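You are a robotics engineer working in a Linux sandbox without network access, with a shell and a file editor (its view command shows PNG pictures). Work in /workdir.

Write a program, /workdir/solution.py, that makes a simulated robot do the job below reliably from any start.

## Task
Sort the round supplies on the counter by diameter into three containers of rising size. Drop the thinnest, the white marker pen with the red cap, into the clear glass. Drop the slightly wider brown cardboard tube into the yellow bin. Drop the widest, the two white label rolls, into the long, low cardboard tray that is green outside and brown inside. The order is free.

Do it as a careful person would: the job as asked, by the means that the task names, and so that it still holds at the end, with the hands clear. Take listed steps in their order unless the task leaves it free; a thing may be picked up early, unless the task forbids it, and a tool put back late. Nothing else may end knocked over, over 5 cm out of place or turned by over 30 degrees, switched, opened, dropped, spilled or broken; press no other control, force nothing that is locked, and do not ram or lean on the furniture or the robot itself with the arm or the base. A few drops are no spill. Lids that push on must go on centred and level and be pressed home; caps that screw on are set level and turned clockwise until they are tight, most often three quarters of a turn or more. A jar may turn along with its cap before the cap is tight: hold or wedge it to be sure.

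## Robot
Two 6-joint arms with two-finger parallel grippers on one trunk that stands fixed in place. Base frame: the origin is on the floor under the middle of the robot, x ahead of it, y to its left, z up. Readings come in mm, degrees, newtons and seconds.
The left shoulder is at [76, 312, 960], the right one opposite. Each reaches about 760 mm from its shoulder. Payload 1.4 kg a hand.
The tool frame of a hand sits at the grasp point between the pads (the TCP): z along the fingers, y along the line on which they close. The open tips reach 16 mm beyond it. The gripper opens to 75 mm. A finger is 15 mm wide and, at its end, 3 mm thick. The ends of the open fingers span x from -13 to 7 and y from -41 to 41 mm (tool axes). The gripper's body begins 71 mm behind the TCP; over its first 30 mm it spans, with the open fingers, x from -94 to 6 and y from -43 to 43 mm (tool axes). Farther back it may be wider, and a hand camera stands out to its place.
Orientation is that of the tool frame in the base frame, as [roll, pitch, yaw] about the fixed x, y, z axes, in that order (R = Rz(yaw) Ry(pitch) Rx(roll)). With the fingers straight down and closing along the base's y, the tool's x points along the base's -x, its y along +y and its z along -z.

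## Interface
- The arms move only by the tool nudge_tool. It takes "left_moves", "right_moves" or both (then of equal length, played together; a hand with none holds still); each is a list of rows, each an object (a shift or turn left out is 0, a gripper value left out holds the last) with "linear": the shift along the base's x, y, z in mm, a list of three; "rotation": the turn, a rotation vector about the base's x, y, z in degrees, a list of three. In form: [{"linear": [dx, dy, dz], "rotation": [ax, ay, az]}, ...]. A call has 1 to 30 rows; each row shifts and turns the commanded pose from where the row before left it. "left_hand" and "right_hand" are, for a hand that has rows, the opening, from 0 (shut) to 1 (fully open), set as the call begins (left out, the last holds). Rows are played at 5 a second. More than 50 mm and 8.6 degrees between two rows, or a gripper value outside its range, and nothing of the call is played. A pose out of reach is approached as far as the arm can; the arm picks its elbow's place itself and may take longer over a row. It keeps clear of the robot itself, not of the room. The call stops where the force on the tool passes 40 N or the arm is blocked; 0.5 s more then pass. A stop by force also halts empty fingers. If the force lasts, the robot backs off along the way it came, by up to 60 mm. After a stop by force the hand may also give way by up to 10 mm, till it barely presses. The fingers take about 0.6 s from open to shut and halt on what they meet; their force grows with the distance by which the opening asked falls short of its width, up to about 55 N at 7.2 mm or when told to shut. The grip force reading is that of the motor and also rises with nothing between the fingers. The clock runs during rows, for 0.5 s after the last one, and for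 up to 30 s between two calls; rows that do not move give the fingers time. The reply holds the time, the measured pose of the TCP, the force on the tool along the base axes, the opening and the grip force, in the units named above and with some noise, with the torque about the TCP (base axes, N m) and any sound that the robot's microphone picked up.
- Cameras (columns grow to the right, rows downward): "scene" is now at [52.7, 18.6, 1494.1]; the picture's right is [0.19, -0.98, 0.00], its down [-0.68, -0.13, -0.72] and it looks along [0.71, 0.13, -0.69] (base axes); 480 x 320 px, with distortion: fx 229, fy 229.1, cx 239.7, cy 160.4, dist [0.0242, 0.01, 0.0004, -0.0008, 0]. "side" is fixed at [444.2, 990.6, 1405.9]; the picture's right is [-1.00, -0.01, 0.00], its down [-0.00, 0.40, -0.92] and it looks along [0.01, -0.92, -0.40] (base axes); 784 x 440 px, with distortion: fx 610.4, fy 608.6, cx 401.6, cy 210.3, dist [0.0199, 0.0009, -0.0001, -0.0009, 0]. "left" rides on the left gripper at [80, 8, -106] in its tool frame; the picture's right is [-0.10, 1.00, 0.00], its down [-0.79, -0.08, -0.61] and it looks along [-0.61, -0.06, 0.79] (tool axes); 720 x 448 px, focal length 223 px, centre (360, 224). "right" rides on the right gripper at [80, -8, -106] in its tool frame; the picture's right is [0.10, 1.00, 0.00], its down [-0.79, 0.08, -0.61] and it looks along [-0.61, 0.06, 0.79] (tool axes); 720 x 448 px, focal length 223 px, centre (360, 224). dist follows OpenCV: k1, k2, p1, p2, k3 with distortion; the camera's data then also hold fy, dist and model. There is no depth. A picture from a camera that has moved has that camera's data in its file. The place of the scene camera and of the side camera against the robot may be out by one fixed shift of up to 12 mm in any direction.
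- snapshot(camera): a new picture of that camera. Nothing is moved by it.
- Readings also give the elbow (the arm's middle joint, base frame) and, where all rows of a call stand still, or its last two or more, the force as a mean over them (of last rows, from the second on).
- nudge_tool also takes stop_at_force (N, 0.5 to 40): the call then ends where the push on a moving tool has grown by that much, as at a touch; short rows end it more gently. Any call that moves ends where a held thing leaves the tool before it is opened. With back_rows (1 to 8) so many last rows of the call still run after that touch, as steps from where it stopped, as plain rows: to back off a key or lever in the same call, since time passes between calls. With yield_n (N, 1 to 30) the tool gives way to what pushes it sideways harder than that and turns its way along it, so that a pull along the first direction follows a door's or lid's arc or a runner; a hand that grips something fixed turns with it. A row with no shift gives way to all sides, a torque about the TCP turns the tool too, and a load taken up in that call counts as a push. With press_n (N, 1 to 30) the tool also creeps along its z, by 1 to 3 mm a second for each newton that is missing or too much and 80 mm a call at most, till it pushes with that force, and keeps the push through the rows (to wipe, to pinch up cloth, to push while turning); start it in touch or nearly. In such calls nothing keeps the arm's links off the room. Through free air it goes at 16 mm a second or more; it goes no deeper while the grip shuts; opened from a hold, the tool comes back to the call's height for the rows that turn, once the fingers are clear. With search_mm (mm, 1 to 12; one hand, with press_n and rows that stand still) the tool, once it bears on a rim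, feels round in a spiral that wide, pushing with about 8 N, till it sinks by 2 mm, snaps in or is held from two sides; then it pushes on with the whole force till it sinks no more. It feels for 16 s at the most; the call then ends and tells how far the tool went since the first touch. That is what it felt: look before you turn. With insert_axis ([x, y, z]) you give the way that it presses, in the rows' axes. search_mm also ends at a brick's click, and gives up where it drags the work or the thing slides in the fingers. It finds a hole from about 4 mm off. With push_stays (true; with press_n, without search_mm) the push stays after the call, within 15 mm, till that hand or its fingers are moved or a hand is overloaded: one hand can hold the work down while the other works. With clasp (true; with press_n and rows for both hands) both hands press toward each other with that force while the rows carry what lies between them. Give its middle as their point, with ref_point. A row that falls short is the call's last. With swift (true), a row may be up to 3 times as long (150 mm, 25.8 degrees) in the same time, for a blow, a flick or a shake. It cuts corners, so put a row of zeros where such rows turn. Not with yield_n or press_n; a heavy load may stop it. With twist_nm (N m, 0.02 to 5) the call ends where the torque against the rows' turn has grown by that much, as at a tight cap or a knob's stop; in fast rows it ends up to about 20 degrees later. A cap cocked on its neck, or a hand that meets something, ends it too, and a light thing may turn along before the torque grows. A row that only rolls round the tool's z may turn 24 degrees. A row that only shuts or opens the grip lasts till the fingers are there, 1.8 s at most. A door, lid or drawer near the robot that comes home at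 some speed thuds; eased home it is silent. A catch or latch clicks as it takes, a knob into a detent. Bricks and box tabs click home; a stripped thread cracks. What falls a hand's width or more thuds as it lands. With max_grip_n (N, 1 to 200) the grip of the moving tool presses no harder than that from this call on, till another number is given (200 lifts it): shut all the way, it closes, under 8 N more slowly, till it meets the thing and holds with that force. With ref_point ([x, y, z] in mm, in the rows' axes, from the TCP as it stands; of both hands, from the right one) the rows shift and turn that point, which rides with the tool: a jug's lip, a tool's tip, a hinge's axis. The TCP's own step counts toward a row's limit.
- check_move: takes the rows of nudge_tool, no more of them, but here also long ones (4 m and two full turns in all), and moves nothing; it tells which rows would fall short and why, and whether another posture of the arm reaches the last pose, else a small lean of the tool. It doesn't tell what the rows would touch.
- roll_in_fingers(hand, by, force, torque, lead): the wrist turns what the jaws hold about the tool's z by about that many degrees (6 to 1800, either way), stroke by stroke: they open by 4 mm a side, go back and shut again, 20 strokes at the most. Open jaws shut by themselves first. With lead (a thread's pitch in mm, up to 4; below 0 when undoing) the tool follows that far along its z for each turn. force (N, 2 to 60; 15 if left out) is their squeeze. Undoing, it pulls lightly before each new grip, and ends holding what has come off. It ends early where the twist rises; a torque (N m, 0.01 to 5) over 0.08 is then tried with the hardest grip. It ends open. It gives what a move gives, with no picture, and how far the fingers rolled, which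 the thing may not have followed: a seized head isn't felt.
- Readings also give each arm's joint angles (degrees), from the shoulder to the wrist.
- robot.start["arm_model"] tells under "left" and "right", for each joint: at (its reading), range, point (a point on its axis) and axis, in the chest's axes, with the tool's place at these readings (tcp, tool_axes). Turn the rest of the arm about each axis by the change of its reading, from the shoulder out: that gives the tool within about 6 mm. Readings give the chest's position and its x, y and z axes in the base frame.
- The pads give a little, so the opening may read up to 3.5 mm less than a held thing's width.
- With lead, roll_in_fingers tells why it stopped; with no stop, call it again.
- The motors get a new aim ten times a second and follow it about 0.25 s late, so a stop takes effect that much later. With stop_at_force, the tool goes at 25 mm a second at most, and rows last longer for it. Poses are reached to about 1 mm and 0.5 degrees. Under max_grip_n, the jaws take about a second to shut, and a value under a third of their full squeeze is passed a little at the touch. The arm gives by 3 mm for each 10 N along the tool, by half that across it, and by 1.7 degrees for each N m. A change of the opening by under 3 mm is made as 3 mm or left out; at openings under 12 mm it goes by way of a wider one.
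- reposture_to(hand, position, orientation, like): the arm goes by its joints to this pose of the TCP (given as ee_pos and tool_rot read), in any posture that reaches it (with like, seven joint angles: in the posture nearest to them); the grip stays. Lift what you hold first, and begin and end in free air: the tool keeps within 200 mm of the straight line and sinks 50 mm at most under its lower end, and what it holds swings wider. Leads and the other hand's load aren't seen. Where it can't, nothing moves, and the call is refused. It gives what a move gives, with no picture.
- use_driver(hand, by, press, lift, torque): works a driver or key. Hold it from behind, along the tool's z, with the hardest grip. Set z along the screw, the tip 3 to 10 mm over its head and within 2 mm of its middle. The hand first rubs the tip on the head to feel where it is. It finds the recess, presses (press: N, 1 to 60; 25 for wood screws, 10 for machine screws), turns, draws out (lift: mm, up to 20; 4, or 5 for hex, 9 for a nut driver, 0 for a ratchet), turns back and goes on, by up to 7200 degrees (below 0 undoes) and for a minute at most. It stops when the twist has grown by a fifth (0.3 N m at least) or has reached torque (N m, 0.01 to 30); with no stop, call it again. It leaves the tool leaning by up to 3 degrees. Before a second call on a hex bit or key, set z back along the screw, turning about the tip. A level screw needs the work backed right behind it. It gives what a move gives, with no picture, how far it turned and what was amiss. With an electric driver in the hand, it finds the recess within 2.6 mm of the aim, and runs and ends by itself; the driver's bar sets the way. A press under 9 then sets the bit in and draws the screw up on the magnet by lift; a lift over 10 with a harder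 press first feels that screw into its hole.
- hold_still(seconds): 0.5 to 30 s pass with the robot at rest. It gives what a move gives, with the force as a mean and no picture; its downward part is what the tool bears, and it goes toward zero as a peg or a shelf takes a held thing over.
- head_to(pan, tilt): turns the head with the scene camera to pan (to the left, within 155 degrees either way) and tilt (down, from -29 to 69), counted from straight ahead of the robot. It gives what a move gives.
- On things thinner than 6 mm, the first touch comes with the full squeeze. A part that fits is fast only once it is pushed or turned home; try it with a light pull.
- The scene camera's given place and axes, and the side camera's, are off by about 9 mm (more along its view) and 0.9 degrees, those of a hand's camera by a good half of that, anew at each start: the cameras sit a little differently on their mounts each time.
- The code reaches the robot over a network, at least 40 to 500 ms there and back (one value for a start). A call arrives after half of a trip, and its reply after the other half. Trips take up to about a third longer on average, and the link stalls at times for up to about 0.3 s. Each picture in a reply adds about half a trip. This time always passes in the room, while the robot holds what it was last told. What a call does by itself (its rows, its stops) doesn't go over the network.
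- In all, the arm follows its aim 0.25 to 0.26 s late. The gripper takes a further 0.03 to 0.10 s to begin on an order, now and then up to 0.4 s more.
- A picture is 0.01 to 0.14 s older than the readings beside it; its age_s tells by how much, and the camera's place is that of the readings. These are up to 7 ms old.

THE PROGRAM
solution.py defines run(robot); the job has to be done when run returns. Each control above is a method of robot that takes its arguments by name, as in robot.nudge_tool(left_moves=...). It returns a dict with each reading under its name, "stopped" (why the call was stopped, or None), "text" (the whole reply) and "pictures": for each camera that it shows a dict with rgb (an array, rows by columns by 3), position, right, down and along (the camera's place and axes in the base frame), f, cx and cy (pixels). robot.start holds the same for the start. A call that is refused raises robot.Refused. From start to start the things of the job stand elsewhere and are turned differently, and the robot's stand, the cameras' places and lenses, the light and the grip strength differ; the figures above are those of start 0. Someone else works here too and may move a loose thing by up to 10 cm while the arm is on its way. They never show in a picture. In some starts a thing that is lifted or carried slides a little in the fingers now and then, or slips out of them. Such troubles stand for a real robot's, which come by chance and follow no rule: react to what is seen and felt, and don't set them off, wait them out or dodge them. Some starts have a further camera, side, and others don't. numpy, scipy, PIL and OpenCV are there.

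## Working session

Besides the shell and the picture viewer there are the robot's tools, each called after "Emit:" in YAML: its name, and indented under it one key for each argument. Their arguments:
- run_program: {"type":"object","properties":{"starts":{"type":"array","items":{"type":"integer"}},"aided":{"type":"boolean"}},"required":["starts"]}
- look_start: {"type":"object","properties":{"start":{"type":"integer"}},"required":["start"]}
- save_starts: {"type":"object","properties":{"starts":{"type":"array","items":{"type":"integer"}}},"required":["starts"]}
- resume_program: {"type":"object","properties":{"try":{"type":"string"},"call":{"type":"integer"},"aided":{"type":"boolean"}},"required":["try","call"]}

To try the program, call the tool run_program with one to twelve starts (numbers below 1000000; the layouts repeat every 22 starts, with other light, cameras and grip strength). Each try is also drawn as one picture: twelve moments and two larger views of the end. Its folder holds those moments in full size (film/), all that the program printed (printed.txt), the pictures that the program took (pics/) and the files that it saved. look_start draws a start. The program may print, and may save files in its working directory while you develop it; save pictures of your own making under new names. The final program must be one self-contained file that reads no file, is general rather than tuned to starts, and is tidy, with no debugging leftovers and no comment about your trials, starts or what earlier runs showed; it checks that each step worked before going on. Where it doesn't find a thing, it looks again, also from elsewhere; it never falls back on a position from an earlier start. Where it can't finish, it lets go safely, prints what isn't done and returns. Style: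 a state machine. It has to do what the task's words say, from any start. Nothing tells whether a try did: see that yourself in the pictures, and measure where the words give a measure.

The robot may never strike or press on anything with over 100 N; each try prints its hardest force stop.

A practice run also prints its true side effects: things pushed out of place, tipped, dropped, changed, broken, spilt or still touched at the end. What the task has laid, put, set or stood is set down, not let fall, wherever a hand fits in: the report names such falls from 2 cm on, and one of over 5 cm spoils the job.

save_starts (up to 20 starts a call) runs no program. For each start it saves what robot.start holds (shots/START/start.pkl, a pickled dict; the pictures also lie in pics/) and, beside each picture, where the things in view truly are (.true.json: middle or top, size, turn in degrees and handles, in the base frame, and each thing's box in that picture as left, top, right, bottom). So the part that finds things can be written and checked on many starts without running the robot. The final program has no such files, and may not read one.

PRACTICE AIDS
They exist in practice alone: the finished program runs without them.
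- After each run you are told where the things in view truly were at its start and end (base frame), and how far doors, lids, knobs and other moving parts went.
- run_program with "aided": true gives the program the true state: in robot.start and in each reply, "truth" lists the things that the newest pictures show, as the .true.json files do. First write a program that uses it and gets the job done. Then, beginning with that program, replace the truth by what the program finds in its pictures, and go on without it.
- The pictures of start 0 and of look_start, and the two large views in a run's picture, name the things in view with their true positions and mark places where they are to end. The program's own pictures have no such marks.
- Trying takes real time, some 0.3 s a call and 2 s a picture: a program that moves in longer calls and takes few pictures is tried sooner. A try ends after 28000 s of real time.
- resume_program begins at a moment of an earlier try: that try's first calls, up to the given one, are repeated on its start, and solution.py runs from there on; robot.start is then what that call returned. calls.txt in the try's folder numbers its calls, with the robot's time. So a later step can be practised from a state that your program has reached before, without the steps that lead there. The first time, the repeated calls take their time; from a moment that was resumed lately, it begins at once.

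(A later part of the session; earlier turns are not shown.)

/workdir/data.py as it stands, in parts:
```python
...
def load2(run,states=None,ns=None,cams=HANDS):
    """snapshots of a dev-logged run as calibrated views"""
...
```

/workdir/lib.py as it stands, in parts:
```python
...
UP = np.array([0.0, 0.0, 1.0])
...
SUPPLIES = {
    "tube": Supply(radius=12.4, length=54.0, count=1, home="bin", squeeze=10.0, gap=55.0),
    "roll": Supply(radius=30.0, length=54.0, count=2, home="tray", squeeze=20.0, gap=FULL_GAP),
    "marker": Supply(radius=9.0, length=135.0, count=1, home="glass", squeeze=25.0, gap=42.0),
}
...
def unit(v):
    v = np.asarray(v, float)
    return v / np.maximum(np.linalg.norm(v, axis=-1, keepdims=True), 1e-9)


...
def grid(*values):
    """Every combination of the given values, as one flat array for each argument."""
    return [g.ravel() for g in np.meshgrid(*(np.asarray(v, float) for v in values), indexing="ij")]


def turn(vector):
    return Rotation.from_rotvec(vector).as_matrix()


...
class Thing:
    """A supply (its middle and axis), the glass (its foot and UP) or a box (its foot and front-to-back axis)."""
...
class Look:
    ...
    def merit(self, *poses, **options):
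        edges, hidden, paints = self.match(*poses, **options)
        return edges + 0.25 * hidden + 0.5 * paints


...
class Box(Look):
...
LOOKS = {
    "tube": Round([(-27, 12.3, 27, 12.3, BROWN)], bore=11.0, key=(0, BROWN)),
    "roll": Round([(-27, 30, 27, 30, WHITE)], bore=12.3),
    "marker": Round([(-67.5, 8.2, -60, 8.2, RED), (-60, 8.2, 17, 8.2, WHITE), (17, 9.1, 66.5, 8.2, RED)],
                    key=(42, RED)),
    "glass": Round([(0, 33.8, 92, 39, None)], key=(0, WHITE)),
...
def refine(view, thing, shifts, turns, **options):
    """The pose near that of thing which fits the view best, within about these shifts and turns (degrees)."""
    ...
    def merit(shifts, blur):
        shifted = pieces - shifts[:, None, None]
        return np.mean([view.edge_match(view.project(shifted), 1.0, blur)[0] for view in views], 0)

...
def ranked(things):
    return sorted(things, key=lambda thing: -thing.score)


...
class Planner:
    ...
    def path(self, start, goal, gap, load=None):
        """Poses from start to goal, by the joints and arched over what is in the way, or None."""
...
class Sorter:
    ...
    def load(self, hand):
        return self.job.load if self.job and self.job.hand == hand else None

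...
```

```bash
cd /workdir && cat src/p2_plan.py; cat t_load.py; cat t_load2.py; cat src/x_log.py; cat build.sh
```

```text
# ---------------------------------------------------------------- planning

MIN_SLACK = 3.0
MIN_CLEARANCE = 4.0
MARKER_HOLDS = {33.0: 0.0, -33.0: 1.5, 52.0: 4.0, -52.0: 5.5}  # distance from the middle toward the cap: its cost


@dataclass
class Stroke:
    """A tool pose, and the straight way out of it, which is also the way in."""
    pos: np.ndarray
    rot: np.ndarray
    way_out: np.ndarray
    cost: float

    @property
    def inside(self):
        return self.pos, self.rot

    @property
    def outside(self):
        return self.pos + self.way_out, self.rot

    def level_with(self, goal, pose):
        """The pose brought to the height of the goal, along the way out."""
        return pose[0] + self.way_out * (goal[0][2] - pose[0][2]) / self.way_out[2], pose[1]


def as_held(thing, pos, rot):
    """A supply in the tool frame, once the closing pads have centred it and squared it up."""
    load = thing.seen_from(pos, rot)
    return replace(load, centre=load.centre * [1, 0, 1], axis=unit(load.axis * [1, 0, 1]))


def stretch_cost(slack):
    return np.where(slack > MIN_SLACK, np.maximum(15 - slack, 0) * 0.13, np.inf)


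class Planner:
    """Finds grasps, places and paths that one arm can reach without touching the given obstacles."""

    def __init__(self, arm, obstacles):
        self.arm, self.obstacles = arm, obstacles

    def check(self, pos, rot, gap, load=None):
        """Joint slack, clearance from the obstacles and the robot's height over the counter, for many poses."""
        posture, slack = self.arm.solve(pos, rot)
        centres, radii = self.arm.hand_balls(gap)
        link_centres, link_radii = self.arm.link_balls(posture)
        own = len(link_radii) + len(radii)
        if load is not None:
            centres, radii = (np.concatenate(pair) for pair in zip((centres, radii), load_balls(load)))
        centres = np.concatenate([link_centres, pos[:, None] + centres @ rot.transpose(0, 2, 1)], 1)
        radii = np.broadcast_to(np.concatenate([link_radii, radii]), centres.shape[:2])
        low = centres[..., 2] - radii - COUNTER
        near = low < 140
        room = np.full(low.shape, 50.0)
        if self.obstacles:
            points = centres[near]
            room[near] = np.min([obstacle.distance(points) for obstacle in self.obstacles], 0) - radii[near]
        return slack, room.min(1), low[:, :own].min(1)

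    def strain(self, pos, rot, gap, load):
        """A cost for being near limits and obstacles; infinite where a pose is ruled out."""
        slack, clearance, height = self.check(pos, rot, gap, load)
        cost = stretch_cost(slack) + np.maximum(20 - clearance, 0) ** 2 * 0.02
        return np.where((clearance > MIN_CLEARANCE) & (height > 1.0), cost, np.inf)

    def best_stroke(self, pos, rot, cost, ways_out, gap, load=None):
        """The cheapest of the candidate poses that can be entered along one of its ways out, or None."""
        bound = cost + stretch_cost(self.arm.solve(pos, rot)[1])
        order = np.argsort(bound)[:min(np.isfinite(bound).sum(), 5000)]
        best = None
        for first in range(0, len(order), 80):
            batch = order[first:first + 80]
            if best and best.cost <= bound[batch[0]] + 0.2:
                break
            total = cost[batch] + self.strain(pos[batch], rot[batch], gap, load)
            index = batch[np.argsort(total)[:min(np.sum(total < (best.cost if best else np.inf)), 10)]]
            if not len(index):
                continue
            samples = pos[index, None, None] + ways_out[index, :, None] * np.linspace(0, 1, 8)[:, None]
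            turned = np.broadcast_to(rot[index, None, None], samples.shape + (3,))
            along = self.strain(samples.reshape(-1, 3), turned.reshape(-1, 3, 3), gap, load)
            along = along.reshape(samples.shape[:-1]).max(-1) + 0.15 * np.arange(ways_out.shape[1]) + cost[index, None]
            i, way = np.unravel_index(np.argmin(along), along.shape)
            if along[i, way] < (best.cost if best else np.inf):
                best = Stroke(pos[index[i]], rot[index[i]], ways_out[index[i], way], along[i, way])
        return best

    @staticmethod
    def ways_out(rot, rise):
        """Ways up by rise that stay in the plane of the fingers, from upright to leaning back."""
        back = unit(np.cross(UP, rot[..., 1]))
        up = np.cross(rot[..., 1], back)
        return (up[:, None] + back[:, None] * np.array([0, 0.3, 0.6, 0.9])[:, None]) * np.reshape(rise, (-1, 1, 1))

    def azimuth(self, point):
        return np.arctan2(point[1] - self.arm.base[1], point[0] - self.arm.base[0])

    def grasp(self, thing, tilt, shift):
        """The best grasp with this tilt; a lying thing is held shift beyond its middle."""
        size, outward = SUPPLIES[thing.kind], self.azimuth(thing.centre)
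        centre = thing.centre + UP * (thing.support - thing.underside)
        if thing.upright:
            swing = np.radians(np.arange(-90, 91, 7.5))
            rot = tool_frame(outward + swing, tilt)
            pos = np.tile(centre + UP * (size.length / 2 - 10 - size.radius / 3), (len(rot), 1))
            cost = 0.5 * np.abs(swing)
        else:
            flip, lean, skew = grid([0, np.pi], np.radians([0, -7, 7, -14, 14]), np.radians([0, -12, 12, -24, 24]))
            along = np.arctan2(thing.axis[1], thing.axis[0]) + flip
            rot = turn(heading(along + skew) * lean[:, None]) @ tool_frame(along + skew, tilt)
            pos = centre + heading(along) * shift
            tips = np.array([[x, y * (size.gap / 2 + 3), FINGERTIP] for x in (-6, 7) for y in (-1, 1)])
            short = thing.support + 2.0 - pos[:, 2] - (rot[:, 2] @ tips.T).min(1)
            pos = pos + rot[..., 2] * (np.maximum(short, 0) / rot[:, 2, 2])[:, None]
            cost = 12 * np.abs(lean) + 14 * np.abs(skew) + 0.2 * np.abs(wrap(along - outward))
        return self.best_stroke(pos, rot, cost, self.ways_out(rot, 70.0), size.gap)

    def place(self, load, container):
        """The best tool pose that holds the load (given in the tool frame) just over the container's floor."""
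        candidates = self.into_glass if container.kind == "glass" else self.into_box
        return self.best_stroke(*candidates(load, container), SUPPLIES[load.kind].gap, load)

    @staticmethod
    def into_glass(load, glass):
        size, box = SUPPLIES[load.kind], CONTAINERS[glass.kind]
        lean, toward, spin, drop = grid(np.radians([0, 6, 12, 18, 24]), np.radians(np.arange(0, 360, 45)),
                                        np.radians(np.arange(0, 360, 10)), [5, 10, 16, 24, 34])
        down = heading(toward) * np.sin(lean)[:, None] - UP * np.cos(lean)[:, None]
        long_end = load.axis * np.sign(load.axis @ load.centre)
        rot = turn(down * spin[:, None]) @ turn(unit(np.cross(long_end, down)) * np.arccos(down @ long_end)[:, None])
        low = box.floor + drop + size.radius * np.sin(lean)
        depth = (box.back - low) / np.cos(lean)
        centre = glass.centre + UP * ((low + box.back) / 2)[:, None] + down * ((depth - size.length) / 2)[:, None]
        cost = np.where((lean > 0) | (toward == 0), 5.0 * lean + 0.1 * drop + 0.2 * np.maximum(drop - 16, 0), np.inf)
        return centre - rot @ load.centre, rot, cost, (-down * (depth + 25)[:, None])[:, None]

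    def into_box(self, load, container):
        size, box = SUPPLIES[load.kind], CONTAINERS[container.kind]
        reach_x, reach_y = box.half_x - size.radius - 20, box.half_y - size.radius - 25
        slope = np.arctan2(load.axis[0], load.axis[2])
        tilt = slope + np.radians(np.arange(-270, 270, 9))
        tilt = tilt[(tilt > 0.0) & (tilt < 1.25)]
        x, y, swing, tilt, drop = grid(np.linspace(-reach_x, reach_x, 3 + 4 * (reach_x > 40)),
                                       np.linspace(-reach_y, reach_y, 7), np.radians([-30, -15, 0, 15, 30]),
                                       tilt, [2, 9, 17, 28, 40])
        rot = tool_frame(self.azimuth(container.centre) + swing, tilt)
        axis = rot @ load.axis
        centre = (container.centre + np.outer(x, container.axis) + np.outer(y, np.cross(UP, container.axis))
                  + UP * (box.floor + drop + half_height(load.kind, axis))[:, None])
        askew = np.abs(wrap(4 * np.arccos(np.clip(axis[:, 2], -1, 1)))) / 4
        spread = (size.count - 1) * box.half_y * 0.44
        cost = (np.hypot(x, np.abs(y) - spread) * 0.015 + 0.5 * np.abs(swing) + 0.13 * drop + 0.4 * size.radius * askew)
        return centre - rot @ load.centre, rot, cost, self.ways_out(rot, box.back + 18 - box.floor - drop)

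    def job(self, thing, container):
        """The grasp that is cheapest together with the place it allows, or None."""
        holds = MARKER_HOLDS if thing.kind == "marker" else {0.0: 0.0}
        options = []
        for tilt, shift in zip(*grid(np.radians(np.arange(20 if thing.upright else -40, 61, 5)), list(holds))):
            grasp = self.grasp(thing, tilt, shift)
            place = grasp and self.place(as_held(thing, grasp.pos, grasp.rot), container)
            if place:
                extra = place.cost + 0.3 * angle_between(grasp.rot, place.rot) + holds[shift]
                options.append(replace(grasp, cost=grasp.cost + extra))
        return min(options, key=lambda option: option.cost, default=None)

    def vantage(self, view, thing, pose, gap, load=None, stand_off=0.0):
        """The pose near the given one from which the camera (a view in the tool frame) sees the thing well."""
        back, rise, nod, roll = grid([0, 30, 60, 100, 140], [-30, 0, 30, 60], np.radians([0, 12, 24, 36, 48]),
                                     np.radians([0, -25, 25, -50, 50, -75, 75]))
        outward = heading(self.azimuth(pose[0]))
        pos = pose[0] - np.outer(back + stand_off, outward) + np.outer(rise + stand_off / 2, UP)
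        rot = turn(np.outer(nod, np.cross(UP, outward))) @ pose[1] @ turn(np.outer(roll, UP))
        hidden = view.hides((thing.hull() - pos[:, None]) @ rot).mean(1)
        cost = 8 * hidden + (back + np.abs(rise)) / 70 + 0.6 * (nod + np.abs(roll)) + self.strain(pos, rot, gap, load)
        best = np.argmin(cost)
        return (pos[best], rot[best]) if np.isfinite(cost[best]) else pose

    def path(self, start, goal, gap, load=None):
        """Poses from start to goal, by the joints and arched over what is in the way, or None."""
        ends = self.arm.solve(*(np.array(pair) for pair in zip(start, goal)))[0]
        s = np.linspace(0, 1, 41)[:, None]
        direct = ends[0] + (ends[1] - ends[0]) * s
        arch = np.minimum(np.sin(np.pi * s) * 1.5, 1)
        high = self.arm.solve(self.arm.base + [420, 0, COUNTER + 260], tool_frame(0.0, np.radians(50)))[0]
        raised = (high - direct) * [0, 1, 1, 1, 0, 0]
        best, best_room = None, 0.0
        for lift, blend in ((0, 0), (20, 0), (40, 0), (70, 0), (0, 0.3), (20, 0.3), (0, 0.6), (0, 1.0)):
            pos, rot = self.arm.pose(direct + raised * arch * blend)
            pos = pos + UP * lift * arch
            slack, clearance, height = self.check(pos, rot, gap, load)
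            if load is not None:
                underside = (pos + rot @ load.centre)[:, 2] - half_height(load.kind, rot @ load.axis)
                height = np.minimum(height, underside - COUNTER)
            room = np.minimum(clearance, height)
            if slack.min() < min(1.0, slack[0], slack[-1]) - 0.1:
                continue
            if room.min() >= min(16.0, room[0] - 1, room[-1] - 1):
                return pos, rot
            if room.min() > best_room:
                best, best_room = (pos, rot), room.min()
        return best
from data import *
import json,re
np.set_printoptions(suppress=True,precision=1,linewidth=200)
S=pickle.load(open('shots/0/start.pkl','rb')); B=Body(Fake(S)); P0=S['pictures']['left']; rd=B.reading('left')
run='runs/025_start1019/pics/'
def pic(f):
    p=dict(P0); j=json.load(open(run+f+'_left.json')); p['f']=j['f']; p['rgb']=cv2.imread(run+f+'_left.png')[...,::-1].copy(); return p
white=np.mean([white_of(pic(f)['rgb']) for f in('003','007')],0); B.tints['left']=white/white.mean()
B.mounts['left']=mount_error([B.develop('left',pic(f),rd) for f in('000','003','007')],75.)
def tv(f,gap=16.): return B.develop('left',pic(f),rd).without(*(fingers(FINGER_HULL,gap)+[BODY_HULL]))
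def desc(t): return '%.2f c=%s ang %.0f'%(t.score,t.centre,np.degrees(np.arctan2(t.axis[0],t.axis[2])))
def exhaustive(v):
    a,s,z=grid(np.radians(np.arange(0,360,3)),np.arange(-66,67,4),[-8,-2,4,10,16])
    ax=np.stack([np.sin(a),0*a,np.cos(a)],-1); c=ax*s[:,None]+np.outer(z,UP)
    m=np.concatenate([LOOKS['marker'].merit(v,c[i:i+2000],ax[i:i+2000],2,stride=2) for i in range(0,len(c),2000)])
    out=[refine(v,Thing('marker',c[i],ax[i]),[4,.7,4],[1,4,1],count=300) for i in np.argsort(-m)[:40:5]]
    return max(out,key=lambda t:t.score)
if __name__=='__main__':
    print(B.mounts['left'])
    for seq in(['150','152','155'],['187','188','190','196'],['223','225','227']):
        load=None
        for f in seq:
            v=tv(f); best=exhaustive(v); load=load or best
            seen=refine(v,load,[6,0.7,6],[1,10,1],count=400)
            print(f,'wide',desc(best),'| narrow',desc(seen)); load=seen if seen.score>LIKELY else load
    sc={}
    for r in sum((glob.glob('runs/%s*/out.txt'%a) for a in('012','013','017','020')),[]):
        kind=None
        for line in open(r):
            m=re.match(r'\s+(tube|roll|marker) (left|right)',line)
            if m: kind=m[1]
            m=re.match(r'\s+load ([\d.]+) (same|d=[\d.]+) \[(.*?)\]',line)
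            if m: sc.setdefault(kind,[]).append((float(m[1]),float(m[2][2:]) if m[2]!='same' else -1,np.linalg.norm(np.array(m[3].split(),float))))
    for k,v in sc.items():
        v=np.array(v); print(k,len(v),'score pct',np.percentile(v[:,0],[0,2,10,50])*100,'same',(v[:,1]<0).sum(),'d pct',np.percentile(v[:,1],[50,90,98,100]))
    v=np.array(sc['marker']); print('far holds',v[v[:,2]>45][:,1]); 
from t_load import *
ims=[]
for f in('150','152','155','196'):
    v=tv(f); res=[]
    for a0 in (range(45,110,10) if f!='196' else range(-50,-10,10)):
        a=np.radians(a0); ax=np.array([np.sin(a),0,np.cos(a)])
        res.append(refine(v,Thing('marker',ax*42+UP*8,ax),[8,3,8],[5,8,5],count=600))
    res=ranked(res); t=res[0]
    print(f,[desc(t)+' y%.2f'%t.axis[1] for t in res[:3]],[float('%.2f'%x[0]) for x in LOOKS['marker'].match(v,t.centre[None],t.axis[None],0)])
    im=v.rgb[...,::-1].copy(); draw(im,v,LOOKS['marker'],t.centre,t.axis,(0,255,0)); ims.append(im[:320,250:470])
cv2.imwrite('tmp19.png',cv2.resize(np.hstack(ims),None,fx=1.5,fy=1.5,interpolation=cv2.INTER_CUBIC))


# ---- dev logger (not part of the final program)
import pickle, time
NAMES={'marker pen':'marker','spent label core':'tube','label roll':'roll','water glass':'glass','returns bin':'bin','lip balm tray':'tray'}
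DROP=[]
class Spy:
    def __init__(s,robot):
        s.r=robot; s.start=robot.start; s.Refused=robot.Refused; s.log=[]; s.state=None; s.sorter=None; s.keep('start',{},robot.start)
    def keep(s,name,kw,rep):
        e={k:v for k,v in rep.items() if k!='pictures'}
        e['pics']={c:{k:v for k,v in p.items() if k!='rgb'} for c,p in (rep.get('pictures') or {}).items()}
        e.update(call=name,kw=kw,state=s.state,n=len(s.log))
        if s.sorter and name=='snapshot': e['things']=[(t.kind,t.centre,t.axis,t.score) for t in s.sorter.scene.things]; j=s.sorter.job; e['load']=j and j.load and (j.load.kind,j.load.centre,j.load.axis)
        s.log.append(e); s.last=rep
    def __getattr__(s,name):
        def f(**kw):
            rep=getattr(s.r,name)(**kw); s.keep(name,kw,rep); return rep
        return f
def run(robot):
    global refine
    np.set_printoptions(suppress=True,precision=1,linewidth=200)
    spy=Spy(robot); S=Sorter(spy); spy.sorter=S; state=State.RAISE; out=open('out.txt','w')
    def say(*a): print(*a,file=out,flush=True)
    def true_of(t):
        T=[u for e in spy.log[-12:] for u in e.get('truth') or [] if NAMES.get(u['name'])==t.kind and 'centre' in u][::-1]
        if not T: return '?'
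        c=t.centre; u=min(T,key=lambda u:round(np.linalg.norm((u['centre']-c)[:2])/8)); d=c-u['centre']
        return str(d[:2] if t.kind in CONTAINERS else d)
    track=Scene.track
    def t2(self,view,thing):
        f=track(self,view,thing); say('     track',thing.kind,'hid %.2f'%view.hides(thing.hull()).mean(),f and ('%.2f'%f.score,'moved %.1f'%f.apart(thing),'err',true_of(f))); return f
    Scene.track=t2
    lp=Sorter.look_past_load
    def lp2(self):
        old=self.job.load; v=lp(self); l=self.job.load
        say('     load %.2f'%l.score,'same' if l is old else 'd=%.1f'%l.apart(old),l.centre,'ang %.0f'%np.degrees(np.arctan2(l.axis[0],l.axis[2])),'err',true_of(l.moved(*self.body.pose(self.job.hand))),'gap',self.body.gap(self.job.hand)); return v
    Sorter.look_past_load=lp2
    fo=Body.follow
    def fo2(self,paths,*a,**k):
        r=fo(self,paths,*a,**k)
        if S.job and S.job.hand in paths:
            h=S.job.hand; p,R=self.pose(h); P=paths[h]
            say('     move %.0fmm %.0fdeg'%(np.linalg.norm(P[0][-1]-P[0][0]),np.degrees(angle_between(P[1][-1],P[1][0]))),'left',p-P[0][-1],'%.1f'%np.degrees(angle_between(R,P[1][-1])),'F',self.readings[h+'_wrist_force'],'' if r else 'STOPPED')
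        return r
    Body.follow=fo2
    rng=np.random.default_rng(int(abs(robot.start['left_ee_pos'][0]*10+robot.start['right_ee_pos'][1]*1000)))
    todo={k:rng.uniform(0.02,0.9) for k in DROP}
    def fo3(self,paths,*a,**k):
        j=S.job
        if j and j.load and spy.state=='CARRY' and j.thing.kind in todo:
            f=todo.pop(j.thing.kind); P=paths[j.hand]; n=max(int(f*len(P[0])),2)
            fo(self,{j.hand:(P[0][:n],P[1][:n])}); self.grip(j.hand,75.0); self.grip(j.hand,0.0)
            say('     INJECTED drop of',j.thing.kind,'at %.2f'%f,j.load.moved(*self.pose(j.hand)).centre); return False
        return fo2(self,paths,*a,**k)
    Body.follow=fo3
    try:
        while state is not State.END:
            spy.state=state.name; t0=time.process_time(); say('%.0f'%S.body.readings['time'],state.name)
            old=state; state=S.step(state)
            if old is State.CALIBRATE: say('    ',[(np.degrees(S.body.arms[h].offset[3:]),S.body.mounts[h]) for h in HANDS])
            if old in(State.SURVEY,State.VERIFY): say('    ',' | '.join('%s%s %.2f %s'%(t.kind,'*'*int(S.scene.is_sorted(t)),t.score,true_of(t)) for t in S.scene.things),'MISSING %s'%S.scene.missing() if S.scene.missing() else '','cpu %.1f'%(time.process_time()-t0))
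            if old is State.CHOOSE and S.job:
                j=S.job; say('    ',j.thing.kind,j.hand,j.thing.centre,'cost %.1f tilt %.0f'%(j.grasp.cost,np.degrees(np.arctan2(-j.grasp.rot[2,0],-j.grasp.rot[2,2]))),'cpu %.1f'%(time.process_time()-t0))
            if old is State.GRIP: say('     gap',S.body.gap(S.job.hand),'tcp',S.body.pose(S.job.hand)[0])
    finally:
        pickle.dump(dict(log=spy.log,calib={h:(S.body.mounts[h],S.body.tints[h],S.body.arms[h].offset) for h in HANDS}),open('log.pkl','wb'))
#!/bin/bash
# ./build.sh        -> lib.py only;  ./build.sh dev -> solution.py with logger;  ./build.sh final -> plain solution.py
cd /workdir
cat src/p0_head.py src/p1_arm.py src/p2_see.py src/p2_scene.py src/p2_plan.py src/p3_body.py src/p4_job.py > lib.py
[ "$1" = dev ] && cat lib.py src/x_log.py > solution.py
[ "$1" = final ] && cp lib.py solution.py
exit 0
```

```bash
cd /workdir && cat data.py | head -60; ls runs | tail -40; ls runs/025_start1019; cat runs/025_start1019/calls.txt | sed -n 100,200p | cut -c1-160
```

```text
"""calibrated views of logged runs (dev only)"""
from dev import *
import lib as L
from lib import *
class Fake:
    def __init__(s,start): s.start=start
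def setread(B,h,rd,gap):
    B.readings=dict(B.readings); B.readings[h+'_ee_pos']=rd[0]; B.readings[h+'_tool_rot']=Rotation.from_matrix(rd[1]).as_euler('xyz',degrees=True); B.readings[h+'_finger_gap']=gap
def load_run(run,tags=None):
    s=int(run.split('start')[1]); LK=looks(run)
    S=pickle.load(open(f'shots/{s}/start.pkl','rb')); B=Body(Fake(S))
    out=[]
    for h in HANDS:
        mine=[l for l in LK if l['cam']==h]
        rds=[tuple(map(np.array,l['poses'][h])) for l in mine]
        cf=f'{run}/calib2_{h}.pkl'
        if not os.path.exists(cf):
            B.calibrate(h,[(S['pictures'][h],B.reading(h))]+[(loadpic(l['file']),q) for l,q in zip(mine[:2],rds)])
            pickle.dump((B.mounts[h],B.tints[h],B.arms[h]),open(cf,'wb'))
        B.mounts[h],B.tints[h],B.arms[h]=pickle.load(open(cf,'rb'))
        for l,rd in zip(mine,rds):
            if tags and l['tag'] not in tags: continue
            setread(B,h,rd,l['gaps'][h]); v=B.develop(h,loadpic(l['file']),rd).without(*B.gripper(h))
            l['tool']=B.pose(h); l['tview']=v; l['view']=v.moved(*l['tool']); l['off']=np.degrees(B.arms[h].offset[3:]); l['mount']=B.mounts[h]; l['run']=run; l['arm']=B.arms[h]
            l['things']=things_from(l['truth'],L); out.append(l)
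    return out
def draw(im,v,look,centre,axis,col=(255,0,255),k=1,o=(0,0)):
    F=look.frames(unit(v.origin-centre)[None],axis[None]); P,sh=look.outline((F[0]@(v.origin-centre))[None],1)
    P=P[0] if P.ndim==4 else P
    for (a,b),s in zip(v.project(centre+P@F[0]),sh[0]):
        if s and a.real>-500 and b.real>-500:
            m=(a+b)/2; cv2.circle(im,(int(((m.real+.5-o[0])*k-.5)*16),int(((m.imag+.5-o[1])*k-.5)*16)),12,col,-1,cv2.LINE_AA,4)
SHOTS=[s for s in range(40) if s%22 not in(3,13,21)]
def load2(run,states=None,ns=None,cams=HANDS):
    """snapshots of a dev-logged run as calibrated views"""
    D=pickle.load(open(run+'/log.pkl','rb')); log=D['log']; B=Body(Fake(log[0])); out=[]
    for h in HANDS:
        B.mounts[h],B.tints[h],off=D['calib'][h]; B.arms[h].calibrate(off)
    fs=sorted((f[:-4] for f in glob.glob(run+'/pics/*.png') if not os.path.basename(f).startswith('000_')),key=lambda f:int(os.path.basename(f).split('_')[0]))
    for i in range(1,len(log)): log[i]={**{k:v for k,v in log[i-1].items() if k.startswith(('left_','right_','time'))},**log[i]}
    for e,f in zip([e for e in log if e['call']=='snapshot'],fs):
        h=e['kw']['camera']
        if (states and e['state'] not in states) or (ns and e['n'] not in ns) or h not in cams: continue
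        B.readings=e; assert f.endswith(h); p=dict(e['pics'][h]); p['rgb']=cv2.imread(f+'.png')[...,::-1].copy()
        v=B.develop(h,p,B.reading(h)).without(*B.gripper(h)); tool=B.pose(h)
        out.append(dict(n=e['n'],cam=h,state=e['state'],file=f,tview=v,view=v.moved(*tool),tool=tool,gap=B.gap(h),truth=e.get('truth'),arm=B.arms[h],time=e['time'],
            known=[Thing(*t) for t in e.get('things',[])],load=e.get('load') and Thing(*e['load']),things=things_from(e.get('truth') or [],L)))
    return out
def show(ls,name,cols=3,scale=0.7,extra=None):
    from mont import mont
    ims=[]
    for l in ls:
        v=l['view']; im=v.rgb[...,::-1].copy()
        for t in l['known']: draw(im,v,LOOKS[t.kind],t.centre,t.axis)
        if l['load']: t=l['load'].moved(*l['tool']); draw(im,v,LOOKS[t.kind],t.centre,t.axis,(255,255,0))
        for t in l.get('extra',[]): draw(im,v,LOOKS[t.kind],t.centre,t.axis,(0,200,0))
        im=cv2.resize(im[::-1,::-1],None,fx=scale,fy=scale,interpolation=cv2.INTER_AREA); cv2.putText(im,'%d %s'%(l['n'],l['state']),(5,18),0,0.55,(0,0,255),2); ims.append(im)
    cv2.imwrite(name,mont(ims,cols))
017_start23
017_start28
017_start32
017_start36
018_start44
018_start45
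018_start46
018_start48
018_start49
018_start50
018_start51
018_start52
018_start53
018_start54
019_start55
019_start56
019_start58
019_start59
019_start60
019_start61
019_start62
019_start63
019_start64
020_start56
020_start62
020_start64
021_start62
022_start62
023_start62
024_start62
025_start1000
025_start1002
025_start1004
025_start1005
025_start1006
025_start1008
025_start1010
025_start1013
025_start1018
025_start1019
calls.txt
film
film.png
pics
printed.txt
solution.py
100 208.4 s nudge_tool
101 210.8 s nudge_tool
102 211.1 s snapshot
103 215.5 s nudge_tool
104 215.8 s snapshot
105 216.4 s snapshot
106 219.0 s nudge_tool
107 219.4 s snapshot
108 219.9 s snapshot
109 227.2 s nudge_tool
110 230.7 s nudge_tool
111 233.4 s nudge_tool
112 236.1 s nudge_tool
113 237.9 s nudge_tool
114 238.2 s snapshot
115 240.6 s nudge_tool
116 242.5 s nudge_tool
117 246.5 s nudge_tool
118 248.3 s nudge_tool
119 251.0 s nudge_tool
120 253.4 s nudge_tool
121 253.7 s snapshot
122 257.9 s nudge_tool
123 258.2 s snapshot
124 263.4 s nudge_tool
125 265.2 s nudge_tool
126 265.6 s snapshot
127 271.1 s nudge_tool
128 272.6 s nudge_tool
129 275.5 s nudge_tool
130 275.8 s snapshot
131 277.5 s nudge_tool
132 282.4 s nudge_tool
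133 282.7 s snapshot
134 283.3 s snapshot
135 285.9 s nudge_tool
136 286.3 s snapshot
137 286.8 s snapshot
138 294.6 s nudge_tool
139 297.9 s nudge_tool
140 299.7 s nudge_tool
141 301.6 s nudge_tool
142 303.4 s nudge_tool
143 303.7 s snapshot
144 305.8 s nudge_tool
145 308.0 s nudge_tool
146 309.9 s nudge_tool
147 310.2 s snapshot
148 313.3 s nudge_tool
149 315.2 s nudge_tool
150 317.0 s nudge_tool
151 321.3 s nudge_tool
152 323.9 s nudge_tool
153 326.6 s nudge_tool
154 326.9 s snapshot
155 327.5 s snapshot
156 333.6 s nudge_tool
157 334.0 s snapshot
158 342.2 s nudge_tool
159 346.2 s nudge_tool
160 348.1 s nudge_tool
161 349.9 s nudge_tool
162 350.2 s snapshot
163 355.4 s nudge_tool
164 357.3 s nudge_tool
165 358.7 s nudge_tool
166 361.6 s nudge_tool
167 362.0 s snapshot
168 364.0 s nudge_tool
169 370.0 s nudge_tool
170 370.3 s snapshot
171 370.9 s snapshot
172 373.6 s nudge_tool
173 373.9 s snapshot
174 374.4 s snapshot
175 381.3 s nudge_tool
176 384.9 s nudge_tool
177 386.8 s nudge_tool
178 388.6 s nudge_tool
179 388.9 s snapshot
180 392.2 s nudge_tool
181 394.0 s nudge_tool
182 398.2 s nudge_tool
183 400.0 s nudge_tool
184 402.7 s nudge_tool
185 405.3 s nudge_tool
186 405.6 s snapshot
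187 411.6 s nudge_tool
188 411.9 s snapshot
189 416.5 s nudge_tool
190 416.8 s snapshot
191 422.3 s nudge_tool
192 424.2 s nudge_tool
193 425.6 s nudge_tool
194 428.5 s nudge_tool
195 428.8 s snapshot
196 430.6 s nudge_tool
197 434.3 s nudge_tool
198 434.6 s snapshot
199 435.1 s snapshot
200 437.8 s nudge_tool
```

```bash
cd /workdir && python3 - <<'E'
import cv2,numpy as np
run='runs/025_start1019/pics/'
import glob
print(sorted(f.split('/')[-1] for f in glob.glob(run+'*left.png'))[-40:])
fs=['150','152','155','187','190','196']
ims=[]
for f in fs:
    im=cv2.imread(run+f+'_left.png')[:,120:600].copy(); cv2.putText(im,f,(5,20),0,0.7,(0,0,255),2); ims.append(im)
cv2.imwrite('tmp20.png',np.vstack([np.hstack(ims[:3]),np.hstack(ims[3:])]))
E
```

```text
['003_left.png', '007_left.png', '011_left.png', '014_left.png', '025_left.png', '028_left.png', '038_left.png', '049_left.png', '052_left.png', '058_left.png', '065_left.png', '069_left.png', '072_left.png', '101_left.png', '104_left.png', '130_left.png', '133_left.png', '141_left.png', '150_left.png', '152_left.png', '155_left.png', '160_left.png', '163_left.png', '167_left.png', '175_left.png', '179_left.png', '187_left.png', '188_left.png', '190_left.png', '196_left.png', '202_left.png', '205_left.png', '208_left.png', '215_left.png', '223_left.png', '225_left.png', '227_left.png', '233_left.png', '236_left.png', '239_left.png']
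```

View /workdir/tmp20.png

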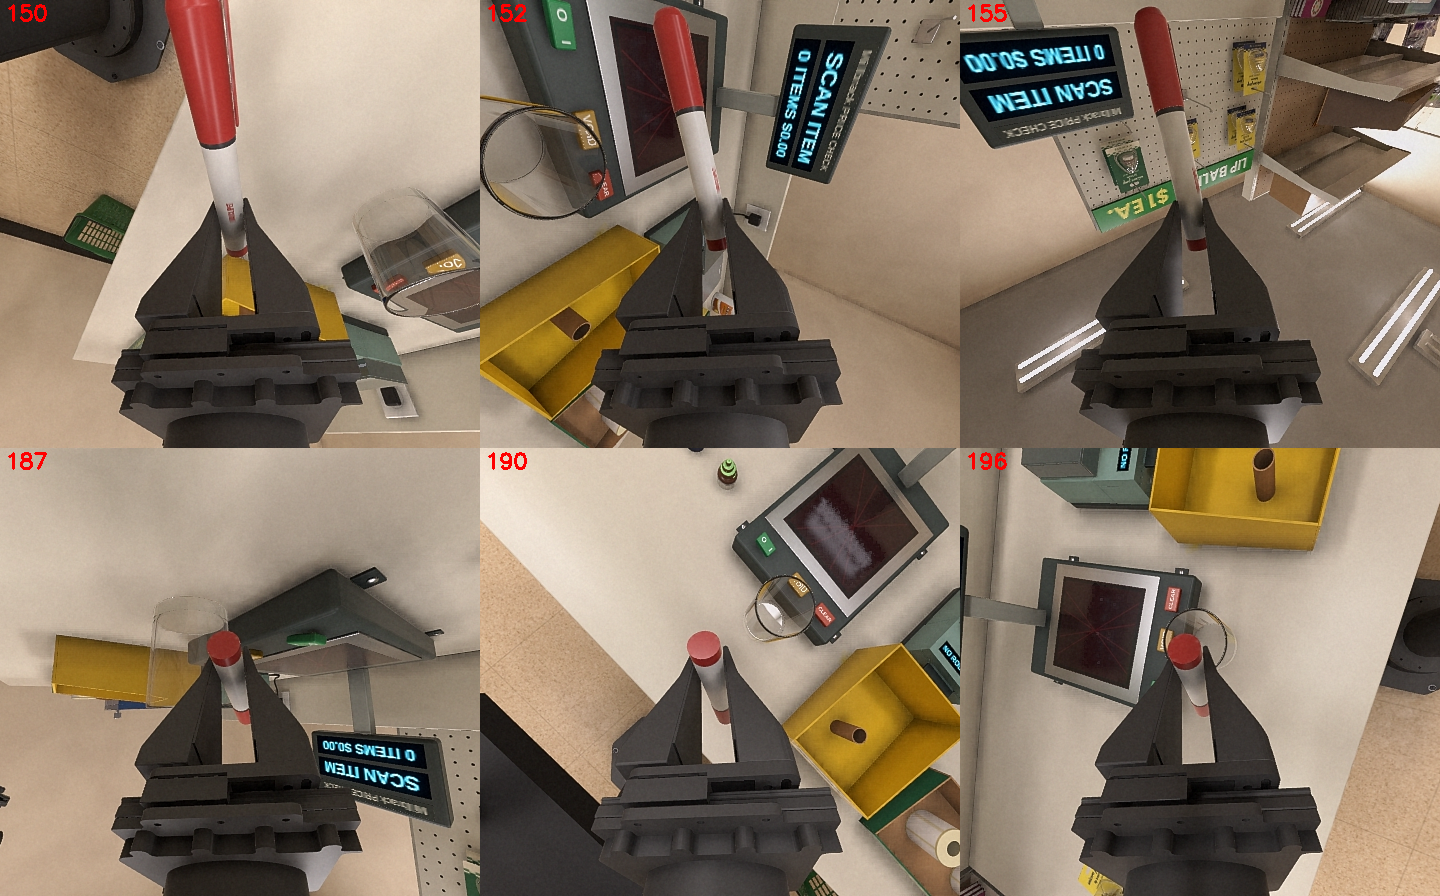

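```bash
cd /workdir && cat > t_hand.py <<'E'
from data import *
np.set_printoptions(suppress=True,precision=1,linewidth=200)
import sys
from multiprocessing import Pool
def grab(run):
    try: ls=load2(run,states=['CARRY','ALIGN','LOWER'])
    except Exception as e: return []
    out=[]
    for l in ls:
        if not l['load']: continue
        T=[u for u in l['truth'] or [] if 'marker' in u['name']]
        v=l['tview']
        out.append(dict(run=run,n=l['n'],state=l['state'],cam=l['cam'],file=l['file'],kind=l['load'].kind,load=(l['load'].centre,l['load'].axis),tool=l['tool'],gap=l['gap'],truth=T))
    return out
if __name__=='__main__':
    runs=sorted(os.path.dirname(f) for f in glob.glob('runs/*/log.pkl'))
    print(len(runs),sorted({r[5:8] for r in runs}), os.cpu_count())
    with Pool(4) as p: R=sum(p.map(grab,runs),[])
    pickle.dump(R,open('hand_idx.pkl','wb'))
    from collections import Counter
    print(Counter(r['kind'] for r in R))
    print([r['truth'] for r in R if r['kind']=='marker' and r['truth']][:3])
E
time python3 t_hand.py
```

```text
40 ['010', '011', '012', '013', '014', '015', '017', '020'] 2
Counter({'roll': 268, 'tube': 215, 'marker': 137})
[[{'name': 'marker pen', 'centre': [496.0, 401.0, 927.0], 'size': [135.0, 20.0, 18.0], 'yaw': 166.0, 'tilt': 2, 'foot_top_z': [917.0, 938.0]}], [{'name': 'marker pen', 'centre': [533.0, 301.0, 1053.0], 'size': [135.0, 20.0, 18.0], 'yaw': -174.0, 'tilt': 68, 'foot_top_z': [1010.0, 1096.0]}], [{'name': 'marker pen', 'centre': [529.0, 292.0, 1050.0], 'size': [135.0, 20.0, 18.0], 'yaw': 101.0, 'tilt': 91, 'foot_top_z': [982.0, 1118.0]}]]
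real	0m23.239s
user	0m40.956s
sys	0m4.021s
```

```bash
cd /workdir && cat > t_hand2.py <<'E'
from data import *
import time,sys
from multiprocessing import Pool
np.set_printoptions(suppress=True,precision=1,linewidth=200)
def ang(t): return np.degrees(np.arctan2(t.axis[0],t.axis[2]))
def desc(t): return '%.2f c=%s ang %.0f y %.2f'%(t.score,t.centre,ang(t),t.axis[1])
def narrow(view,load): return refine(view, load, [6, 0.7, 6], [1, 10, 1], count=400)
def wide(view, load):
    look, reach = LOOKS[load.kind], SUPPLIES[load.kind].length / 2
    found=[]
    for swing in np.radians(np.arange(-75, 76, 15)):
        more, skew, slide, depth = grid(np.radians([-5, 0, 5]), [-0.1, 0, 0.1], np.arange(-reach, reach, 5), [-6, 0, 6])
        axes = unit(turn(np.outer(swing + more, [0, 1, 0])) @ load.axis + np.outer(skew, [0, 1, 0]))
        centres = axes * slide[:, None] + np.cross(axes, [0, 1, 0]) * depth[:, None] + UP*3
        best = np.argmax(look.merit(view, centres, axes, 2, stride=2))
        found.append(refine(view, Thing(load.kind, centres[best], axes[best]), [5, 2, 5], [3, 6, 3], count=300))
    return ranked(found)
def tip(t):
    s=np.sign(t.axis@t.centre); return t.centre+t.axis*s*SUPPLIES[t.kind].length/2
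def one(run):
    out=[]; rng=np.random.default_rng(1)
    for l in load2(run,states=['CARRY','ALIGN','LOWER']):
        if not l['load'] or l['load'].kind!=KIND: continue
        v=l['tview']; ref=narrow(v,l['load'])
        a=rng.choice([-1,1])*rng.uniform(20,55); R=turn([0,np.radians(a),0])
        prior=replace(ref,centre=R@(ref.centre+ref.axis*rng.uniform(-15,15)),axis=R@ref.axis)
        t0=time.process_time(); n=narrow(v,prior); w=wide(v,prior); dt=time.process_time()-t0
        other=[x for x in w if np.linalg.norm(tip(x)-tip(ref))>20]
        out.append((run[5:],l['n'],l['state'],ref,n,w[0],other[0] if other else None,dt))
    return out
if __name__=='__main__':
    KIND=sys.argv[1]
    runs=sorted(os.path.dirname(f) for f in glob.glob('runs/*/log.pkl'))
    with Pool(2) as p: R=sum(p.map(one,runs[:int(sys.argv[2])]),[])
    pickle.dump(R,open('hand_%s.pkl'%KIND,'wb'))
    e=np.array([np.linalg.norm(tip(r[5])-tip(r[3])) for r in R]); print(len(R),'tip err pct',np.percentile(e,[50,75,90,95,100]),'cpu',np.mean([r[7] for r in R]))
    ns=np.array([r[4].score for r in R if np.linalg.norm(tip(r[4])-tip(r[3]))>20]); print('wrong narrow scores',len(ns),np.percentile(ns,[10,50,75,90,100])*100)
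    print('ref scores',np.percentile([r[3].score for r in R],[0,5,25,50])*100)
    for r,x in zip(R,e):
        if x>12: print(r[:3],'err %.0f'%x,'ref',desc(r[3]),'| wide',desc(r[5]))
E
time OMP_NUM_THREADS=1 python3 t_hand2.py marker 40
```

```text
137 tip err pct [  0.2   0.8  28.4  68.6 167.1] cpu 0.4072207278759127
wrong narrow scores 124 [ 7.7 30.8 40.1 53.1 84.5]
ref scores [13.5 46.2 58.2 66.2]
('011_start2', 108, 'ALIGN') err 69 ref 0.52 c=[-34.2  -0.9  38.1] ang 124 y -0.01 | wide 0.66 c=[-13.6  -6.9  66.6] ang 153 y 0.07
('011_start2', 111, 'LOWER') err 69 ref 0.48 c=[-33.2  -1.4  36.8] ang 125 y -0.01 | wide 0.66 c=[-14.9  -6.2  68. ] ang 153 y 0.05
('011_start2', 113, 'LOWER') err 64 ref 0.46 c=[-33.3  -1.1  37.2] ang 125 y -0.02 | wide 0.66 c=[-6.3 -5.  51. ] ang 154 y 0.06
('012_start0', 152, 'LOWER') err 14 ref 0.58 c=[36.   0.1 -4.5] ang 111 y 0.00 | wide 0.59 c=[40.9  0.6 -9.8] ang 118 y 0.03
('013_start12', 117, 'CARRY') err 77 ref 0.68 c=[-25.8  -1.5  34.5] ang -54 y -0.04 | wide 0.69 c=[ 5.6 -3.9 53.9] ang 160 y 0.09
('013_start20', 104, 'ALIGN') err 72 ref 0.60 c=[-36.5  -0.9  37.9] ang 123 y -0.02 | wide 0.73 c=[-4.9 -7.2 51. ] ang 155 y 0.10
('013_start20', 109, 'LOWER') err 69 ref 0.53 c=[-34.7  -0.8  38.7] ang 125 y -0.03 | wide 0.71 c=[-5.8 -6.4 53.7] ang 155 y 0.08
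('014_start0', 169, 'CARRY') err 52 ref 0.51 c=[-34.6  -0.4  43.5] ang 129 y 0.01 | wide 0.65 c=[-22.1  -0.1  68.6] ang 150 y -0.00
('014_start0', 171, 'ALIGN') err 46 ref 0.45 c=[-35.9  -0.9  44. ] ang 129 y 0.01 | wide 0.54 c=[-5.2  1.6 12.1] ang 139 y 0.03
('014_start0', 174, 'LOWER') err 51 ref 0.55 c=[-33.8  -0.3  42.8] ang 129 y 0.01 | wide 0.62 c=[-6.5 -0.8 44.4] ang 152 y 0.04
('014_start1', 175, 'CARRY') err 19 ref 0.14 c=[38.4  0.   1.1] ang -65 y -0.01 | wide 0.44 c=[35.2  4.1 10.7] ang -71 y -0.11
('014_start1', 177, 'ALIGN') err 28 ref 0.46 c=[29.5  0.3 17. ] ang -69 y -0.06 | wide 0.74 c=[32.2  2.5 -0.3] ang -60 y -0.07
('014_start1', 180, 'LOWER') err 15 ref 0.46 c=[28.4 -0.1 21.6] ang -74 y -0.05 | wide 0.40 c=[39.9  1.7  8.5] ang -90 y -0.02
('014_start1', 181, 'CARRY') err 167 ref 0.46 c=[28.9 -0.4 23. ] ang -73 y -0.06 | wide 0.53 c=[-16.   -2.4  24. ] ang -36 y -0.01
('014_start1', 183, 'ALIGN') err 34 ref 0.43 c=[29.  -0.3 20.3] ang -72 y -0.05 | wide 0.75 c=[32.1  2.1 -1.1] ang -60 y -0.07
('014_start1', 186, 'LOWER') err 30 ref 0.44 c=[29.3  0.2 18.2] ang -70 y -0.05 | wide 0.65 c=[32.2  2.7 -0.3] ang -60 y -0.07
('015_start7', 206, 'CARRY') err 74 ref 0.52 c=[-31.1  -0.4  30.8] ang 120 y -0.01 | wide 0.60 c=[-4.  -8.  52.1] ang 153 y 0.12
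('020_start64', 104, 'ALIGN') err 76 ref 0.46 c=[-28.   -1.5  31.9] ang 126 y -0.02 | wide 0.63 c=[-6.6 -7.4 66.3] ang 157 y 0.06
real	0m53.974s
user	1m42.612s
sys	0m2.913s
```

```bash
cd /workdir && python3 - <<'E'
from data import *
np.set_printoptions(suppress=True,precision=1,linewidth=200)
R=pickle.load(open('hand_marker.pkl','rb'))
def ang(t): return np.degrees(np.arctan2(t.axis[0],t.axis[2]))
def perp(t): return t.centre-t.axis*(t.centre@t.axis)
seen=set()
for r in R:
    if r[0] in seen and r[2]!='LOWER': continue
    seen.add(r[0]); t=r[3]; s=np.sign(t.axis@t.centre); le=t.axis*s
    if r[2]=='LOWER': print(r[0],r[1],'%.2f'%t.score,'longend %.0f'%np.degrees(np.arctan2(le[0],le[2])),'slide %.0f'%(t.axis@t.centre),'perp',perp(t),'| wide %.2f'%r[5].score,perp(r[5]))
E
```

```text
011_start2 111 0.48 longend -55 slide -48 perp [ 6.3 -2.1  9. ] | wide 0.66 [15.5 -2.8  7.6]
011_start2 113 0.46 longend -55 slide -49 perp [ 6.4 -1.9  9.2] | wide 0.66 [15.3 -2.1  7.4]
012_start0 150 0.63 longend 110 slide 35 perp [3.1 0.1 8.5] | wide 0.63 [3.1 0.1 8.5]
012_start0 152 0.58 longend 111 slide 35 perp [3. 0. 8.] | wide 0.59 [ 5.2 -0.4  9.5]
012_start1 246 0.64 longend 111 slide 29 perp [3.7 0.1 9.7] | wide 0.64 [3.7 0.  9.7]
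012_start1 249 0.60 longend 111 slide 29 perp [3.8 0.1 9.9] | wide 0.60 [3.7 0.2 9.8]
012_start4 208 0.51 longend -56 slide -51 perp [ 7.4 -1.8 10.8] | wide 0.51 [ 7.1 -1.7 10.3]
012_start4 210 0.53 longend -56 slide -51 perp [ 7.2 -1.9 10.5] | wide 0.53 [ 6.9 -1.9 10.1]
012_start5 118 0.70 longend 100 slide 33 perp [ 1.9  0.3 10.8] | wide 0.70 [ 1.9  0.3 10.9]
012_start5 121 0.72 longend 100 slide 33 perp [ 2.   0.3 10.9] | wide 0.72 [ 2.   0.3 10.9]
012_start6 129 0.66 longend 48 slide 43 perp [-5.1 -0.   5.7] | wide 0.66 [-5.  -0.   5.6]
012_start6 132 0.64 longend 48 slide 45 perp [-5.6  0.3  6.3] | wide 0.64 [-5.5  0.4  6.2]
012_start7 132 0.61 longend 89 slide 35 perp [-0.1  1.   7.1] | wide 0.61 [-0.1  1.   7.1]
012_start7 135 0.63 longend 90 slide 35 perp [0.  0.5 6.2] | wide 0.63 [0.  0.5 6.2]
012_start8 195 0.72 longend 58 slide -39 perp [-6.9  1.6 11. ] | wide 0.72 [-6.9  1.6 10.9]
012_start8 198 0.73 longend 57 slide -39 perp [-6.2  1.8  9.4] | wide 0.73 [-6.2  1.8  9.4]
012_start8 205 0.73 longend 57 slide -39 perp [-6.3  1.7  9.7] | wide 0.73 [-6.1  1.7  9.1]
012_start8 207 0.70 longend 58 slide -39 perp [-6.3  1.7 10.1] | wide 0.70 [-6.2  1.7  9.7]
012_start9 156 0.74 longend 62 slide -40 perp [-5.1  0.6  9.8] | wide 0.74 [-5.1  0.6  9.6]
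012_start9 159 0.73 longend 63 slide -40 perp [-5.3  0.2 10.6] | wide 0.74 [-5.2  0.1 10.1]
013_start10 113 0.61 longend 106 slide -31 perp [2.4 1.8 8.6] | wide 0.61 [2.4 1.8 8.6]
013_start11 107 0.70 longend 64 slide -39 perp [-3.6  0.7  7.3] | wide 0.70 [-3.7  0.7  7.4]
013_start12 122 0.68 longend -54 slide 42 perp [ 7.8  0.2 10.8] | wide 0.68 [ 7.8  0.1 10.7]
013_start14 121 0.69 longend 85 slide 34 perp [-0.7  0.8  8.1] | wide 0.69 [-0.7  0.8  8.1]
013_start15 115 0.67 longend 58 slide 40 perp [-3.4 -0.1  5.4] | wide 0.67 [-3.3 -0.1  5.2]
013_start16 109 0.69 longend 67 slide -39 perp [-4.5  1.1 10.8] | wide 0.69 [-4.5  1.1 10.8]
013_start17 113 0.52 longend 47 slide 41 perp [-6.   0.7  6.5] | wide 0.52 [-6.2  1.1  6.8]
013_start18 105 0.63 longend 109 slide 27 perp [2.4 0.2 7.2] | wide 0.63 [2.4 0.2 7.2]
013_start19 107 0.63 longend 51 slide -38 perp [-8.7  1.5 10.9] | wide 0.64 [-8.5  1.5 10.7]
013_start20 109 0.53 longend -55 slide -50 perp [ 6.9 -2.  10. ] | wide 0.71 [15.7 -2.3  7. ]
014_start0 174 0.55 longend -51 slide -53 perp [7.3 0.1 8.9] | wide 0.62 [13.5  0.7  7.3]
014_start1 180 0.46 longend 106 slide -21 perp [ 8.  -1.3 27.5] | wide 0.40 [-0.   0.9  8.4]
014_start1 186 0.44 longend 110 slide -21 perp [ 9.3 -0.8 25.4] | wide 0.65 [ 8.1  0.8 13.9]
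014_start2 174 0.67 longend 51 slide -42 perp [-8.8  0.1 10.8] | wide 0.67 [-8.3  0.1 10.1]
014_start4 169 0.62 longend 104 slide 33 perp [1.8 0.8 7.1] | wide 0.62 [1.8 0.8 7.1]
015_start10 189 0.62 longend 105 slide -28 perp [ 4.   1.1 14.9] | wide 0.62 [ 3.9  1.2 14.8]
015_start11 143 0.63 longend 101 slide -28 perp [ 3.2  0.2 16.9] | wide 0.63 [ 3.2  0.2 16.7]
015_start5 150 0.70 longend 105 slide 33 perp [1.9 0.5 7.2] | wide 0.69 [1.9 0.5 7.2]
015_start7 211 0.46 longend -61 slide -46 perp [ 6.6 -1.3 11.7] | wide 0.44 [ 6.3 -1.  10.7]
015_start8 192 0.63 longend 69 slide -38 perp [-5.7  0.1 14.6] | wide 0.64 [-5.7  0.2 14.4]
015_start9 178 0.77 longend 95 slide -31 perp [ 0.9 -0.3 10.3] | wide 0.77 [ 0.9 -0.3 10.3]
017_start23 109 0.59 longend 90 slide -30 perp [-0.   0.3 14.2] | wide 0.59 [-0.1  0.3 14.1]
017_start28 110 0.64 longend 40 slide 45 perp [-8.6  0.9  7.1] | wide 0.64 [-8.1  0.9  6.7]
017_start32 124 0.55 longend 107 slide -33 perp [ 3.2  1.1 10.3] | wide 0.55 [ 3.2  1.1 10.3]
017_start36 133 0.62 longend 79 slide 35 perp [-1.5  0.   7.6] | wide 0.62 [-1.5  0.   7.6]
020_start56 129 0.58 longend -54 slide 44 perp [ 8.4 -0.  11.7] | wide 0.62 [ 8.1  0.3 11.4]
020_start62 104 0.63 longend 110 slide 31 perp [ 2.8 -0.   7.6] | wide 0.63 [ 2.8 -0.   7.7]
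020_start64 107 0.53 longend -55 slide -43 perp [ 6.6 -2.   9.7] | wide 0.53 [ 6.6 -2.   9.6]
```

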